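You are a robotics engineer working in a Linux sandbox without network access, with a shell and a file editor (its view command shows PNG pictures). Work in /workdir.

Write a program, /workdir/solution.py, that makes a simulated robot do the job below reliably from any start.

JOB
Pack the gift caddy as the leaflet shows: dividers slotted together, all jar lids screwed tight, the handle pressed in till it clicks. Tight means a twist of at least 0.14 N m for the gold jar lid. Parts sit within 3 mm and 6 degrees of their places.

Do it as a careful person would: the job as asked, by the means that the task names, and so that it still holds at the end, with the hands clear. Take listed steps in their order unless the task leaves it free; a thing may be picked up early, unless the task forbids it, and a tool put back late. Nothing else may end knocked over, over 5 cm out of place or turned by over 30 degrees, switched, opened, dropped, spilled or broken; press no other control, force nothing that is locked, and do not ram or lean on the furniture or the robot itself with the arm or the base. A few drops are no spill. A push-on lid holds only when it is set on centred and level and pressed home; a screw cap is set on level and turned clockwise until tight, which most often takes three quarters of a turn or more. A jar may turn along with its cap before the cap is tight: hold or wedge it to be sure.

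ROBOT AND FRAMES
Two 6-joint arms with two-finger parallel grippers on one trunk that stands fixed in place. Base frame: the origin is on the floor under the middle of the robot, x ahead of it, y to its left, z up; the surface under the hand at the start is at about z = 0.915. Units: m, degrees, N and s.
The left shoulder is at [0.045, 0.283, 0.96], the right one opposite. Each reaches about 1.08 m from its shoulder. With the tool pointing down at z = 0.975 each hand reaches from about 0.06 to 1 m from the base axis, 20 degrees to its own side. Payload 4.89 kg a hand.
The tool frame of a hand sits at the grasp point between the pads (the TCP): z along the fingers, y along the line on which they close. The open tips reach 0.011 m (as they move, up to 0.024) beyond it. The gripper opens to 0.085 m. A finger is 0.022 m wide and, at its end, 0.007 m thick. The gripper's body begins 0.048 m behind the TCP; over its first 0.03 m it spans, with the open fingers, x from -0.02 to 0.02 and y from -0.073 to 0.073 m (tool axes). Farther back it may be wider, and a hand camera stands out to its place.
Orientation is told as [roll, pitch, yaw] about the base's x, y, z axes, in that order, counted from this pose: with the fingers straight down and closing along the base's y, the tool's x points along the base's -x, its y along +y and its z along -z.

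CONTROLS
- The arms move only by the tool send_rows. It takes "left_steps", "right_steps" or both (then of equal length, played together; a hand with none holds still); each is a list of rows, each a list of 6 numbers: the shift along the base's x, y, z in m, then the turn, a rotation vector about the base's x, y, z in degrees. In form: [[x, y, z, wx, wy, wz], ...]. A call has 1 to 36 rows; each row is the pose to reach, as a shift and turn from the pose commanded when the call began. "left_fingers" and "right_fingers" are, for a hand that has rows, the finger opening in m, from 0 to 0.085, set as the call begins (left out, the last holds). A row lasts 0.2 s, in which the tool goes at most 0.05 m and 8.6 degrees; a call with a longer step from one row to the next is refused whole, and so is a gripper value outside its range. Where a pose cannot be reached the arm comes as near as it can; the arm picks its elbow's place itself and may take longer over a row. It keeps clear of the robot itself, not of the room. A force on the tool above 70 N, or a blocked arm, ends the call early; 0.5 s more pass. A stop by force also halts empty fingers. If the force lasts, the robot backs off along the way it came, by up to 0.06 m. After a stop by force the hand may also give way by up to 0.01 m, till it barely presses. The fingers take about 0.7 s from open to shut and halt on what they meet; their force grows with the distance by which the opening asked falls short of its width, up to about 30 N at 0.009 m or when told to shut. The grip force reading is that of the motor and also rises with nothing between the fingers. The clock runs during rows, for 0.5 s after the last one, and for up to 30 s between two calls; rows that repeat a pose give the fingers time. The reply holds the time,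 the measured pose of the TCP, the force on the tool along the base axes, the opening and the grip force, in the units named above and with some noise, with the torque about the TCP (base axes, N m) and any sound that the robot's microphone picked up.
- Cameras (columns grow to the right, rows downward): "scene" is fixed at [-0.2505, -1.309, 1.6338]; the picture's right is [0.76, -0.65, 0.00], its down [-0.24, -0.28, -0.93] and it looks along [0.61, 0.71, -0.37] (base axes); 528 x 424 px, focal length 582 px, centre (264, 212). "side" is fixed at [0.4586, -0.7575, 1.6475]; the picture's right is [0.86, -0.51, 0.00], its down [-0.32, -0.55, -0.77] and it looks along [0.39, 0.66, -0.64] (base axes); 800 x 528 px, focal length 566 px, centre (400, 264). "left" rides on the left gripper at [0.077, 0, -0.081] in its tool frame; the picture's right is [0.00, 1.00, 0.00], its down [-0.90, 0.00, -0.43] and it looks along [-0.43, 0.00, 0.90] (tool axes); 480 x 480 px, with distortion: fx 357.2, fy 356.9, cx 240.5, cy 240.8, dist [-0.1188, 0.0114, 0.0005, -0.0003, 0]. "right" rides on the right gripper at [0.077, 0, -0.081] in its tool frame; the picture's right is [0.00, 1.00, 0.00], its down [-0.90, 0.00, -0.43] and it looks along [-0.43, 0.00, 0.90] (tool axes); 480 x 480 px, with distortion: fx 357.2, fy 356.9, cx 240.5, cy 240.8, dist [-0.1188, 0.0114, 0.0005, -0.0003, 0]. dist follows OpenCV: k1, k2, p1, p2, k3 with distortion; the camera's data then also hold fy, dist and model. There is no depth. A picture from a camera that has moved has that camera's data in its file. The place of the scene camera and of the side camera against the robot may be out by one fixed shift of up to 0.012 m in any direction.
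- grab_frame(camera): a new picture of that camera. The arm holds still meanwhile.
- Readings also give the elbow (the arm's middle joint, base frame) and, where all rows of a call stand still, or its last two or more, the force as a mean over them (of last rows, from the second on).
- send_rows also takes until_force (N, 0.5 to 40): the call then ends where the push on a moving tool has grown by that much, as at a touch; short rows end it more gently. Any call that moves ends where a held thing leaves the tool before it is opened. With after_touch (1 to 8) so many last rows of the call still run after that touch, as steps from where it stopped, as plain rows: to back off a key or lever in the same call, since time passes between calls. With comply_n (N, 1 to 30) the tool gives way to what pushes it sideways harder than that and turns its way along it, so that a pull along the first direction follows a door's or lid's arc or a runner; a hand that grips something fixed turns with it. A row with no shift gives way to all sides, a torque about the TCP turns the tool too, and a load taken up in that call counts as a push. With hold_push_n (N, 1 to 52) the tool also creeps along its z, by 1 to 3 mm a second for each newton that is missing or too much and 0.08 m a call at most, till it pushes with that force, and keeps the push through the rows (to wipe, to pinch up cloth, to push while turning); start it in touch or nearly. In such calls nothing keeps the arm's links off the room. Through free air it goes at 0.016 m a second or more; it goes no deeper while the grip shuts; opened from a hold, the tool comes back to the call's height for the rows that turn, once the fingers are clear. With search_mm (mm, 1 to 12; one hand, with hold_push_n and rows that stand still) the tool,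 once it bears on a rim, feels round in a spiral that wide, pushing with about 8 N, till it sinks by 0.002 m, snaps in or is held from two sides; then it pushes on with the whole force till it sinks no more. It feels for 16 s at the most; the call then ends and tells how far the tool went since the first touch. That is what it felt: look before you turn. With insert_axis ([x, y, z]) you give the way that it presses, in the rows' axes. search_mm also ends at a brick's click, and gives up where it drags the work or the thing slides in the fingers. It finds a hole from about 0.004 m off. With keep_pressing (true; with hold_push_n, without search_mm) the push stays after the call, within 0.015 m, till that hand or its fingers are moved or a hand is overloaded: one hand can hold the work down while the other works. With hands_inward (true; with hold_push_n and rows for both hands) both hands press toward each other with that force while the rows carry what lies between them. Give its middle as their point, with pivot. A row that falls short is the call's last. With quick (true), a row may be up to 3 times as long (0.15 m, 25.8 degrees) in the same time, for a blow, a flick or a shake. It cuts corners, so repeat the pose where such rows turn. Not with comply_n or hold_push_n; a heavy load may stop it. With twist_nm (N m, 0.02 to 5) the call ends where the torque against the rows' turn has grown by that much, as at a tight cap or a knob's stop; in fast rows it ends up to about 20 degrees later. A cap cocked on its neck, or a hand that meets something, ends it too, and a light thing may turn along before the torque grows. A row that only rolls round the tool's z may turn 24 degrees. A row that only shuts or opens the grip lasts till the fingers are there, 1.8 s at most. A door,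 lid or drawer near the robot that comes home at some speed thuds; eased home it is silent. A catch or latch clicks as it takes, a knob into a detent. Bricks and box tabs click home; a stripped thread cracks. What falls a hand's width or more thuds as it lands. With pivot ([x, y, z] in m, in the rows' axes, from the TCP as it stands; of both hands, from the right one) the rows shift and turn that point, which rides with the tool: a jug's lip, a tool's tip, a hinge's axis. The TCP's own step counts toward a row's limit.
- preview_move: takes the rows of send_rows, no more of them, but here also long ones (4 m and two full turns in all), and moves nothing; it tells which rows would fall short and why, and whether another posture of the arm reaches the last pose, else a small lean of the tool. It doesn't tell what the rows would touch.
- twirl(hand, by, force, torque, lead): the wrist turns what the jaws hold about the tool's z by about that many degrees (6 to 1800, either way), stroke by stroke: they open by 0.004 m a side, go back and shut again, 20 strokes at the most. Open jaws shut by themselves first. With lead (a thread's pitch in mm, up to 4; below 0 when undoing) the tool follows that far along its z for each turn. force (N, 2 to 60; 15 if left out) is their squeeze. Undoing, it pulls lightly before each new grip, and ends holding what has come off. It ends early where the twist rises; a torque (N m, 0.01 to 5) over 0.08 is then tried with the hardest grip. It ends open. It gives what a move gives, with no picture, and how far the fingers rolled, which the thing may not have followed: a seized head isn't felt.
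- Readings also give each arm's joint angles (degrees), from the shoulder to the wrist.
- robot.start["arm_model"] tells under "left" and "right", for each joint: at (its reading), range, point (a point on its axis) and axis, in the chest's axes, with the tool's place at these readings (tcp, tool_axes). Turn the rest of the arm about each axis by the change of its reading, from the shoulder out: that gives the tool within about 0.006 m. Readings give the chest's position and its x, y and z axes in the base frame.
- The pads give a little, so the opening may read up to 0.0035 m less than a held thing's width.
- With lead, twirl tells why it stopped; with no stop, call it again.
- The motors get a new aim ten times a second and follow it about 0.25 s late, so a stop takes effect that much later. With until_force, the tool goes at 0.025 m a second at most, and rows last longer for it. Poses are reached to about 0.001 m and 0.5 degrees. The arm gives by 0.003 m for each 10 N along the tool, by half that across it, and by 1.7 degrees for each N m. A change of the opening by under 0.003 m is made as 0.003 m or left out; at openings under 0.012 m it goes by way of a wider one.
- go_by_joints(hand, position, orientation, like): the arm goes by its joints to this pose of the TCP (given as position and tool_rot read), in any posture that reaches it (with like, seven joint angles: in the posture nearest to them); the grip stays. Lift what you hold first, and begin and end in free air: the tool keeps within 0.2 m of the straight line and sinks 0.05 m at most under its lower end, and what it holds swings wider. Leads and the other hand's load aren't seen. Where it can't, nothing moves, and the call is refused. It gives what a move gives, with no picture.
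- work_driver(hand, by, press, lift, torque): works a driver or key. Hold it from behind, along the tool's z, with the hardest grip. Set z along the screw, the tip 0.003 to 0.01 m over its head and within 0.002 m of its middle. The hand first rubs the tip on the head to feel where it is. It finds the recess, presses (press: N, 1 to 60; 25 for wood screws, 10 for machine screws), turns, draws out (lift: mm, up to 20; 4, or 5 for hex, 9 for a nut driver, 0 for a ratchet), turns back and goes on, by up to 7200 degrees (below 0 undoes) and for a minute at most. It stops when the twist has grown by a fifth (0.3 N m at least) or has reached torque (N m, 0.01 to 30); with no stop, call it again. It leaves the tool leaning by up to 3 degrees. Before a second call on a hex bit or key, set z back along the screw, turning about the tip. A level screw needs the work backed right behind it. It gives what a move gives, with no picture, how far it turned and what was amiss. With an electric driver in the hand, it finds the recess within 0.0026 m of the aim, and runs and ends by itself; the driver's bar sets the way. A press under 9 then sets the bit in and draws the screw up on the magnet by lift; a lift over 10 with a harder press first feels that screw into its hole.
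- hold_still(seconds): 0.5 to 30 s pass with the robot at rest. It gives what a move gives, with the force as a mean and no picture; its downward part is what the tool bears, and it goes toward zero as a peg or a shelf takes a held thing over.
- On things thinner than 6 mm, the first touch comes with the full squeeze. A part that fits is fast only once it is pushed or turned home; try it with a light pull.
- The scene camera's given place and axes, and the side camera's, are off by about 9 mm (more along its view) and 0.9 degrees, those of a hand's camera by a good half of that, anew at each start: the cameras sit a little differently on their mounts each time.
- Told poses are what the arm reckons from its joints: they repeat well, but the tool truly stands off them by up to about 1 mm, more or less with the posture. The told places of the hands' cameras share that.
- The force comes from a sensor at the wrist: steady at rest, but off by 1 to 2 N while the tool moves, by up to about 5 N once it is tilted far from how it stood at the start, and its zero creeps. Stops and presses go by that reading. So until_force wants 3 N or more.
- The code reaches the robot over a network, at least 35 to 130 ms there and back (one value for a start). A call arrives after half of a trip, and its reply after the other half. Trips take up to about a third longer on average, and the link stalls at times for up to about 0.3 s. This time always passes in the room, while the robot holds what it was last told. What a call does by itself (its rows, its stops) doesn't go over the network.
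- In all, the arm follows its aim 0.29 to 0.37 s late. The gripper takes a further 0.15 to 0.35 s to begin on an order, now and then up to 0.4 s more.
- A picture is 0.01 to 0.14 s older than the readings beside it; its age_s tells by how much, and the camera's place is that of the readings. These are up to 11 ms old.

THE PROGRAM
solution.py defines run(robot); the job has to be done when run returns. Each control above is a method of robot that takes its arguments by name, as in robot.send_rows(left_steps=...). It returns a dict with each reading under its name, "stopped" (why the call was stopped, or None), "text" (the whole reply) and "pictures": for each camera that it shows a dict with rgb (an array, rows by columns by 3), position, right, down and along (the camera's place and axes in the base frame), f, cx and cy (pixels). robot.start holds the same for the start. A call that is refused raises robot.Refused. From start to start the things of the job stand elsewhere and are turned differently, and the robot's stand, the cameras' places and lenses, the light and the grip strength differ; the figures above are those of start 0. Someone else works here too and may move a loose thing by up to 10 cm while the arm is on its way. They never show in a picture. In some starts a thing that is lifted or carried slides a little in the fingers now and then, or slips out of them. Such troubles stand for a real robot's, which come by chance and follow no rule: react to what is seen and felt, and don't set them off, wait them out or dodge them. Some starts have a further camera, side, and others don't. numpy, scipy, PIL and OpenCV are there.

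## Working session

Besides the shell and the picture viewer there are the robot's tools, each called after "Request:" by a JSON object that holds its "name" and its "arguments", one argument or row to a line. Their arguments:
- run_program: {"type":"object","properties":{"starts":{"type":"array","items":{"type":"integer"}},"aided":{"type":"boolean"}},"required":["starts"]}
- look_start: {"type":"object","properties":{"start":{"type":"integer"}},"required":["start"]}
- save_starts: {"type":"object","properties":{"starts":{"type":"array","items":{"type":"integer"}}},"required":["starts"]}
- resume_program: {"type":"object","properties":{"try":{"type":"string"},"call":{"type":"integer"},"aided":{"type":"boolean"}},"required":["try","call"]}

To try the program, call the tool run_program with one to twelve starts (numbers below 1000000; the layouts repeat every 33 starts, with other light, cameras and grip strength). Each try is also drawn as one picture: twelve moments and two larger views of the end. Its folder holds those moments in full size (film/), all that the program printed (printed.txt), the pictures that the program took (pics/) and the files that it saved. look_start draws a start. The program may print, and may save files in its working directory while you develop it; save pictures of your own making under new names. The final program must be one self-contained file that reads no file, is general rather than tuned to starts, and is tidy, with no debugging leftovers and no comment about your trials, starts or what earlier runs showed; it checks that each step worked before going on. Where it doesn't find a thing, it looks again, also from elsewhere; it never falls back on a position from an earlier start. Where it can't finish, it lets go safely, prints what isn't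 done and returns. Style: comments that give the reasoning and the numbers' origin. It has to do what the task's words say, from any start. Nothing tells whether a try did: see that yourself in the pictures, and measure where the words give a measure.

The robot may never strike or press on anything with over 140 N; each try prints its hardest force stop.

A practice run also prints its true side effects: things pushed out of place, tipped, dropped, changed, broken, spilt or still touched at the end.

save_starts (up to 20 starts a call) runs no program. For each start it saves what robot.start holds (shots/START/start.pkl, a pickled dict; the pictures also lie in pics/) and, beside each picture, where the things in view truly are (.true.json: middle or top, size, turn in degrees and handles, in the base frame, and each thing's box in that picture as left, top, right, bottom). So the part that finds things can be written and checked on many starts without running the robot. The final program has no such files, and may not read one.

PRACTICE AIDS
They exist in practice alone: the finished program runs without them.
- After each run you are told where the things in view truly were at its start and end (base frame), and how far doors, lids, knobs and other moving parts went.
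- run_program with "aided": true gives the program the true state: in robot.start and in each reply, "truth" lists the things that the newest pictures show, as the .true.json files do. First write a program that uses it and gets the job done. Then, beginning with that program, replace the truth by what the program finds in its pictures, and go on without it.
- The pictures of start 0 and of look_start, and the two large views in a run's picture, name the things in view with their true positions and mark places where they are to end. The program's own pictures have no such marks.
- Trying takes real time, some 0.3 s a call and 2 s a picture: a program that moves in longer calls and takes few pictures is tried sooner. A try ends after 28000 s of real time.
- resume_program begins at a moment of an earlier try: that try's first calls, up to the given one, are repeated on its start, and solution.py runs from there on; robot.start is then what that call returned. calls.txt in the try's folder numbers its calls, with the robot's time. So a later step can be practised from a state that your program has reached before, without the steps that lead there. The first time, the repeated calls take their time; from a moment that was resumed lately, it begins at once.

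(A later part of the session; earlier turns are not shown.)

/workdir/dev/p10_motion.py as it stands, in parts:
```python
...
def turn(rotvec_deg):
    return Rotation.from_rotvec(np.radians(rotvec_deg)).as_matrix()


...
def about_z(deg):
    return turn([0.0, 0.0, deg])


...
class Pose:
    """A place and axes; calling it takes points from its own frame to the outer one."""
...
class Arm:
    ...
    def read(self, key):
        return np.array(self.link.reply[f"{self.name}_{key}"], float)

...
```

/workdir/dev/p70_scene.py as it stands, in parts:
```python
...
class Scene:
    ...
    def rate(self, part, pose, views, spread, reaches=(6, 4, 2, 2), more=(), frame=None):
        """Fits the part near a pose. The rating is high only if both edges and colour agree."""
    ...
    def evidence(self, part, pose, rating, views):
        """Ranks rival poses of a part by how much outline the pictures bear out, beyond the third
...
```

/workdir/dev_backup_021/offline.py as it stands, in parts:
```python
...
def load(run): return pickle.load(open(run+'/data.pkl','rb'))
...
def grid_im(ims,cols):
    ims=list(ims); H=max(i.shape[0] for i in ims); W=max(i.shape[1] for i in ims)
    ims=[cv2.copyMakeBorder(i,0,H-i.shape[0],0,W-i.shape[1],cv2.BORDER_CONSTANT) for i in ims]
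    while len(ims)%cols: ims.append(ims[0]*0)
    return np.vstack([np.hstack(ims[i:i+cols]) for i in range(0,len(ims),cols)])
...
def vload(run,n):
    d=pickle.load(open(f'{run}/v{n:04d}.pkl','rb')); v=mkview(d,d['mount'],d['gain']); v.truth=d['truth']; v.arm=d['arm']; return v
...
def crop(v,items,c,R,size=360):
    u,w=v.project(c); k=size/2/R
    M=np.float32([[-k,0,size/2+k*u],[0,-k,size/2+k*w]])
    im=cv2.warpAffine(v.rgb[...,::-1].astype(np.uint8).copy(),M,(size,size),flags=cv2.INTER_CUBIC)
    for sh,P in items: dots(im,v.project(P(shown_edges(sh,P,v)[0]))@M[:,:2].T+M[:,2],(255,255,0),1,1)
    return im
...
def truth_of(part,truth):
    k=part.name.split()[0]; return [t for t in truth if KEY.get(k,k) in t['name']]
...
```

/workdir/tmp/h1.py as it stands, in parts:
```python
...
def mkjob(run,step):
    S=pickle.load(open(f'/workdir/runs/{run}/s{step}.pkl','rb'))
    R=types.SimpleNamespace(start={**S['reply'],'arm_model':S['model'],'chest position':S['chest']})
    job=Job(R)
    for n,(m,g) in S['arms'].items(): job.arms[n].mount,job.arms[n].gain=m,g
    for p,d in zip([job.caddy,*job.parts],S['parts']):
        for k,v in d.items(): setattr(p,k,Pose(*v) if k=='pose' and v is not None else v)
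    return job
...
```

```bash
cd /workdir; cat dev/offline.py tmp/h1.py tmp/h4.py tmp/vm.py tmp/ed.py; python - <<'E'
import pickle
S=pickle.load(open('shots/0/start.pkl','rb'))
import pprint; pprint.pprint(S['arm_model'],width=200)
E
```

```text
import pickle,glob,os,sys,time,types
src=''.join(open(f).read() for f in sorted(glob.glob('/workdir/dev/p[0-9]*.py')))
exec(compile(src,'parts','exec'))
np.set_printoptions(precision=4,suppress=True,linewidth=170)
def load(run): return pickle.load(open(run+'/data.pkl','rb'))
def mkview(d,mount=None,gain=np.ones(3)):
    arm=types.SimpleNamespace(p=d['p'],R=d['R'],width=d['width'],gain=gain,mount=np.zeros(6) if mount is None else mount)
    return View(d['shot'],arm)
def mounts(run):
    f=run+'/mounts.pkl'
    if not os.path.exists(f):
        S=load(run)['shots']
        pickle.dump({h:solve_mount([mkview(S[f'{h[0]}cal{i}']) for i in range(5)])[0] for h in('left','right')},open(f,'wb'))
    return pickle.load(open(f,'rb'))
def views(run):
    D=load(run); M=mounts(run)
    G={h:counter_gain([mkview(D['shots'][f'{h[0]}cal{i}'],M[h]) for i in range(5)]) for h in M}
    return {k:mkview(d,M[d['arm']],G[d['arm']]) for k,d in D['shots'].items()},D['truth']
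def bgr(v,sc=1): return cv2.resize(np.ascontiguousarray(v.rgb[...,::-1].astype(np.uint8)),None,fx=sc,fy=sc,interpolation=cv2.INTER_CUBIC)
def dots(im,px,col,sc=1,r=1):
    for u,w in np.reshape(px,(-1,2)):
        if abs(u)<5000 and abs(w)<5000: cv2.circle(im,(int((u+.5)*sc*16-8),int((w+.5)*sc*16-8)),int(r*16),col,-1,cv2.LINE_AA,4)
def grid_im(ims,cols):
    ims=list(ims); H=max(i.shape[0] for i in ims); W=max(i.shape[1] for i in ims)
    ims=[cv2.copyMakeBorder(i,0,H-i.shape[0],0,W-i.shape[1],cv2.BORDER_CONSTANT) for i in ims]
    while len(ims)%cols: ims.append(ims[0]*0)
    return np.vstack([np.hstack(ims[i:i+cols]) for i in range(0,len(ims),cols)])
def ortho(v,o,ex,ey,xr,yr,s=5,step=10):
    """rectify onto plane o+a*ex+b*ey, ranges in mm, b upward"""
    a=np.arange(xr[0],xr[1],1/s); b=np.arange(yr[1],yr[0],-1/s); A,B=np.meshgrid(a,b)
    P=o+A[...,None]/1000*np.array(ex)+B[...,None]/1000*np.array(ey)
    px=v.project(P).astype(np.float32)
    im=cv2.remap(v.rgb.astype(np.float32),px,None,cv2.INTER_CUBIC)[...,::-1].clip(0,255).astype(np.uint8).copy()
    for x in range(int(np.ceil(xr[0]/step))*step,int(xr[1]),step):
        for y in range(int(np.ceil(yr[0]/step))*step,int(yr[1]),step):
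            cv2.circle(im,(int(round((x-xr[0])*s)),int(round((yr[1]-y)*s))),1,(255,255,0),-1)
        cv2.putText(im,str(x),(int((x-xr[0])*s)-8,im.shape[0]-3),0,.35,(255,255,255),1)
    for y in range(int(np.ceil(yr[0]/step))*step,int(yr[1]),step): cv2.putText(im,str(y),(0,int((yr[1]-y)*s)+3),0,.35,(255,255,255),1)
    return im
def vload(run,n):
    d=pickle.load(open(f'{run}/v{n:04d}.pkl','rb')); v=mkview(d,d['mount'],d['gain']); v.truth=d['truth']; v.arm=d['arm']; return v
def rot(im): return np.ascontiguousarray(im[::-1,::-1])
def overlay(v,items,sc=1.5):
    im=bgr(v,sc)
    for sh,P in items: dots(im,v.project(P(shown_edges(sh,P,v)[0])),(0,255,255),sc,.8)
    return rot(im)
def crop(v,items,c,R,size=360):
    u,w=v.project(c); k=size/2/R
    M=np.float32([[-k,0,size/2+k*u],[0,-k,size/2+k*w]])
    im=cv2.warpAffine(v.rgb[...,::-1].astype(np.uint8).copy(),M,(size,size),flags=cv2.INTER_CUBIC)
    for sh,P in items: dots(im,v.project(P(shown_edges(sh,P,v)[0]))@M[:,:2].T+M[:,2],(255,255,0),1,1)
    return im
KEY={'lid':'lid','cocoa':'cocoa','tea':'tea t','long':'long','short':'short'}
def truth_of(part,truth):
    k=part.name.split()[0]; return [t for t in truth if KEY.get(k,k) in t['name']]
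def true_pose(part,t):
    R=about_z(t['yaw']); mid=np.array([0,0,.033]) if part.shape is JAR else np.array([0,0,.068]) if part.shape is CADDY else part.shape.middle
    return Pose(np.array(t['centre'])-R@mid,R)
def scene():
    s=Scene.__new__(Scene); s.caddy,s.parts=caddy_part(),leaflet_parts(); return s
def survey_views(run,ns=(12,14,16,18,20,22,34,36,38,40,42,44)):
    vs=[vload(run,n) for n in ns]; T={}
    import json
    s=int(run.split('start')[-1])
    for v in vs:
        for t in v.truth: T[t['name'],tuple(np.round(t['centre'],2))]=t
    return vs,list(T.values())
import sys; sys.path.insert(0,'/workdir/dev')
from offline import *
def mkjob(run,step):
    S=pickle.load(open(f'/workdir/runs/{run}/s{step}.pkl','rb'))
    R=types.SimpleNamespace(start={**S['reply'],'arm_model':S['model'],'chest position':S['chest']})
    job=Job(R)
    for n,(m,g) in S['arms'].items(): job.arms[n].mount,job.arms[n].gain=m,g
    for p,d in zip([job.caddy,*job.parts],S['parts']):
        for k,v in d.items(): setattr(p,k,Pose(*v) if k=='pose' and v is not None else v)
    return job
if __name__=='__main__':
    job=mkjob('021_start4',4); part=job.parts[2]
    part.pose=Pose([0.64,0.2301,1.0902],about_z(90))
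    for yaw in (90,-90):
        part.pose=Pose([0.64,0.2301,1.0902],about_z(yaw))
        near=part.pose.local(vec(0.6191, 0.193, 1.111))[0]
        hs=[h for h in part.holds if h.pose.p[0]*np.sign(near)<-0.02]
        for h in hs:
            at=part.pose@h.pose; a=job.arms['right']
            print(yaw,at.p,np.round(np.r_[yaw_and_lean(at.R)]),a.posture(at),[np.round(a.posture(job.caddy.pose@s@h.pose),2) for s in part.seats()])
from h1 import *
import offline
offline.say=lambda *w: print('     ',*w)
def show(part,pose,r,tag=''):
    if pose is None: return print('     ',tag,'none')
    c=pose(part.shape.middle); ts=truth_of(part,V[-1].truth); t=min(ts,key=lambda t:np.linalg.norm(c[:2]-t['centre'][:2])) if ts else None
    print('     ',tag,f'r={r:.2f} tilt {pose.tilt:.0f}',(np.round((c-t['centre'])*1000,1),t['tilt']) if t else '')
offline.note=show
CASES=[('022_start18',6,4,(164,166,168),(0.70,0.082)),('022_start18',7,5,(216,218,220),(0.697,0.03)),('022_start18',10,8,(304,306,308),(0.839,-0.335)),('022_start18',10,8,(320,322,324),(0.9,-0.38)),
 ('022_start18',15,13,(600,602,604),(0.759,-0.275)),('022_start18',15,13,(621,623,625),(0.6,-0.378)),('022_start18',15,13,(632,634,636),(0.6,-0.378)),
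 ('021_start4',4,2,(152,154,156),(0.62,0.25)),('021_start4',4,2,(127,129,131),(0.62,0.2)),('022_start0',9,7,(224,226,228),(0.912,-0.388))]
def case(run,step,k,ns,xy,ims):
    global V
    job=mkjob(run,step); part=job.parts[k]; V=[vload('/workdir/runs/'+run,n) for n in ns]
    part.origin=part.pose; last=vec(*xy,COUNTER); t=time.time(); print(run,part.name,ns)
    ok=job.locate(part,Maps(V,last[:2]-.16,last[:2]+.16),last); print('      ',ok,round(time.time()-t,1),'s')
    ims+= [crop(v,[(part.shape,part.pose)],part.pose(part.shape.middle),900*part.shape.radius+12,200) for v in V[:2]]
if __name__=='__main__':
    ims=[]
    for c in CASES: case(*c,ims)
    cv2.imwrite('a.png',grid_im(ims,6))
# vm.py run scale cols n...
import sys,pickle,cv2,numpy as np,glob
run=glob.glob(f'/workdir/runs/{sys.argv[1]}*')[0]; sc=float(sys.argv[2]); cols=int(sys.argv[3]); ims=[]
for n in sys.argv[4:]:
    d=pickle.load(open(f'{run}/v{int(n):04d}.pkl','rb'))
    im=cv2.resize(np.ascontiguousarray(d['shot']['rgb'][::-1,::-1,::-1]),None,fx=sc,fy=sc,interpolation=cv2.INTER_CUBIC); cv2.putText(im,n,(5,15),0,.5,(0,255,255),1); ims.append(im)
while len(ims)%cols: ims.append(ims[0]*0)
cv2.imwrite('/workdir/tmp/a.png',np.vstack([np.hstack(ims[i:i+cols]) for i in range(0,len(ims),cols)]))
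def sub(f,*pairs):
    f='/workdir/dev/'+f; s=open(f).read()
    for a,b in zip(pairs[::2],pairs[1::2]):
        assert a in s,(f,a[:60]); s=s.replace(a,b)
    open(f,'w').write(s)
def between(f,a,b,new):
    f='/workdir/dev/'+f; s=open(f).read(); i=s.index(a); j=s.index(b,i+1) if b else len(s)
    open(f,'w').write(s[:i]+new+s[j:])
{'left': {'at': [6.15, 4.47, 0.0, 79.01, 83.53, 89.99, 6.15],
          'axis': [[0.0, 0.0, -1.0], [0.1072, 0.9942, 0.0], [0.0, 0.0, 0.0], [0.1072, 0.9942, 0.0], [-0.1072, -0.9942, 0.0], [0.9942, -0.1072, 0.0008], [-0.0008, 0.0003, 1.0]],
          'point': [[0.06, 0.42, 0.0], [0.0452, 0.2828, 0.0], [0.0452, 0.2828, 0.0], [0.0922, 0.4095, 0.4237], [0.4794, 0.3677, 0.4682], [0.4658, 0.2415, 0.4682], [0.5653, 0.2307, 0.3683]],
          'range': [[-170.0, 170.0], [-95.0, 112.0], [0.0, 0.0], [2.0, 164.0], [-66.0, 273.0], [-170.0, 170.0], [-175.0, 175.0]],
          'slides': [False, False, False, False, False, False, False],
          'tcp': [0.5654, 0.2307, 0.2263],
          'tool_axes': [[-1.0, 0.0, -0.0008], [0.0, 1.0, -0.0003], [0.0008, -0.0003, -1.0]]},
 'right': {'at': [3.55, -5.07, 0.0, 83.53, 78.48, 89.98, 3.64],
           'axis': [[0.0, 0.0, 1.0], [-0.0619, 0.9981, 0.0], [0.0, 0.0, 0.0], [-0.0619, 0.9981, 0.0], [0.0619, -0.9981, 0.0], [-0.9981, -0.0619, -0.0004], [0.0004, 0.0003, -1.0]],
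           'point': [[0.06, -0.42, 0.0], [0.0515, -0.2823, 0.0], [0.0515, -0.2823, 0.0], [0.0221, -0.4153, 0.4233], [0.4054, -0.3916, 0.5018], [0.3975, -0.2648, 0.5018], [0.4974, -0.2586, 0.4018]],
           'range': [[-170.0, 170.0], [-95.0, 112.0], [0.0, 0.0], [2.0, 164.0], [-66.0, 273.0], [-170.0, 170.0], [-175.0, 175.0]],
           'slides': [False, False, False, False, False, False, False],
           'tcp': [0.4974, -0.2585, 0.2598],
           'tool_axes': [[-1.0, 0.0016, -0.0004], [0.0016, 1.0, 0.0003], [0.0004, 0.0003, -1.0]]}}
```

```bash
cd /workdir; python - <<'E'
import re,glob
for run in ['022_start0','022_start18','022_start29','023_start0','024_start0','021_start4']:
    t=open(f'runs/{run}/replies.txt').read()
    out=[]
    for h in('left','right'):
        J=[eval(x) for x in re.findall(h+r'_joint angles: (\[.*?\])',t)]
        js=sorted({round(j[0]) for j in J})
        out.append((h,js[0],js[-6:]))
    print(run,out,set(re.findall(r'would meet[^;]*',t)), len(re.findall('out of reach',t)))
E
cd tmp; python vm.py 024_start0 0.9 3 398 400 402 449 451 453
```

```text
022_start0 [('left', -27, [24, 25, 26, 27, 28, 32]), ('right', -22, [30, 31, 32, 33, 34, 37])] set() 0
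022_start18 [('left', -29, [26, 27, 28, 30, 32, 36]), ('right', -25, [34, 35, 36, 37, 38, 39])] set() 0
022_start29 [('left', -41, [26, 27, 28, 30, 31, 32]), ('right', -42, [31, 32, 33, 34, 36, 37])] set() 0
023_start0 [('left', -27, [28, 33, 36, 38, 55, 61]), ('right', -20, [28, 29, 30, 31, 37, 38])] set() 0
024_start0 [('left', -20, [28, 29, 30, 31, 52, 58]), ('right', -20, [35, 37, 38, 39, 55, 56])] {'would meet the other arm', "would meet the robot's body"} 40
021_start4 [('left', -15, [15, 16, 17, 23, 24, 25]), ('right', -20, [-20, 9, 10])] set() 0
```

View /workdir/tmp/a.png

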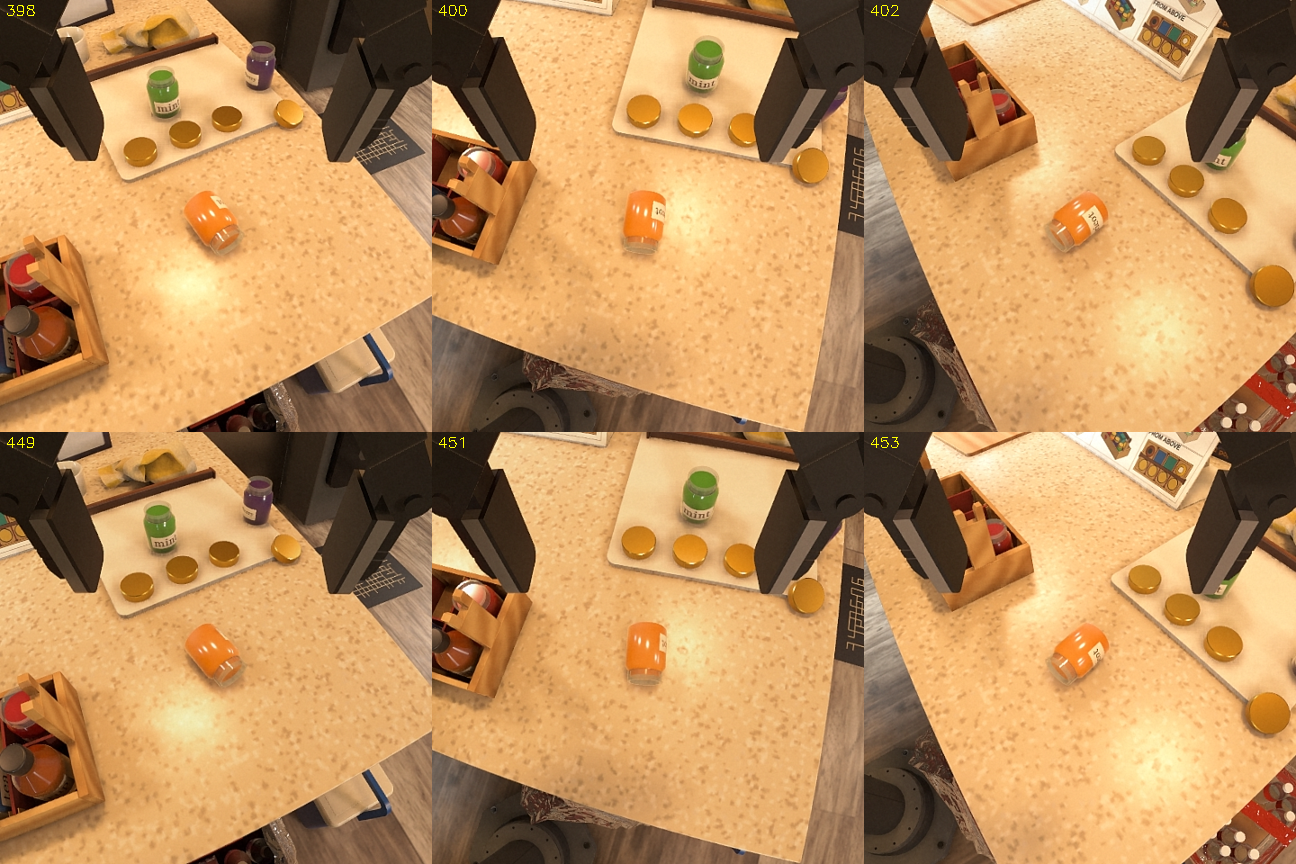

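```bash
cd /workdir/tmp; cat > j1.py <<'E'
from h1 import *
import offline
run='024_start0'
ims=[]
for ns in ((398,400,402),(437,439,441)):
    job=mkjob(run,11); part=job.parts[9]; V=[vload('/workdir/runs/'+run,n) for n in ns]; part.origin=part.pose
    t=truth_of(part,V[-1].truth)[0]; print(t)
    c=np.array(t['centre'])
    best=[]
    for yaw in (90,-90):
        for d in (-10,0,10,20):
            R=about_z(yaw+d)@turn([90,0,0]); P=Pose(c-R@[0,0,.033],R)
            p,r=job.rate(part,P,V,(.003,.003,.001,1,1,4))
            best.append((yaw,r,p))
            print(ns,yaw,d,round(r,2),np.round((p([0,0,.033])-c)*1000,1),round(p.yaw),round(job.evidence(part,p,r,V)))
    for yaw in (90,-90):
        p=max((b for b in best if b[0]==yaw),key=lambda b:b[1])[2]
        ims+=[crop(v,[(part.shape,p)],c,55,300) for v in V[:2]]
cv2.imwrite('a.png',grid_im(ims,4))
E
python j1.py
```

```text
{'name': 'apricot jam jar', 'centre': [0.617, -0.258, 0.938], 'size': [0.047, 0.047, 0.066], 'yaw': 100.0, 'tilt': 90, 'foot_top_z': [0.911, 0.965]}
(398, 400, 402) 90 -10 0.11 [-1.3 -0.8 -0.3] 83 -3
(398, 400, 402) 90 0 0.14 [-0.2  0.2 -0.2] 92 6
(398, 400, 402) 90 10 0.14 [ 0.5 -0.1 -0.7] 99 4
(398, 400, 402) 90 20 0.13 [ 0.6  0.3 -0. ] 109 2
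(398, 400, 402) -90 -10 0.14 [-0.6 -0.8 -0.2] -96 8
(398, 400, 402) -90 0 0.43 [-0.9 -0.3 -0.7] -82 79
(398, 400, 402) -90 10 0.44 [-0.8 -0.3 -0.9] -80 84
(398, 400, 402) -90 20 0.39 [-0.9 -0.6 -0.6] -79 74
{'name': 'apricot jam jar', 'centre': [0.619, -0.265, 0.938], 'size': [0.047, 0.047, 0.066], 'yaw': -77.0, 'tilt': 90, 'foot_top_z': [0.911, 0.965]}
(437, 439, 441) 90 -10 0.08 [-0.4 -0.2 -0.1] 85 -15
(437, 439, 441) 90 0 0.13 [ 0.2  0.4 -0.1] 92 4
(437, 439, 441) 90 10 0.13 [ 1.  -0.3 -0.3] 99 4
(437, 439, 441) 90 20 0.11 [ 1.  -0.8 -0.1] 109 -4
(437, 439, 441) -90 -10 0.11 [ 0.1 -1.8 -0.1] -99 -3
(437, 439, 441) -90 0 0.34 [-0.8 -0.8 -0.4] -81 65
(437, 439, 441) -90 10 0.46 [-0.6 -0.8 -0.7] -77 88
(437, 439, 441) -90 20 0.42 [-0.7 -0.7 -0.5] -76 84
```

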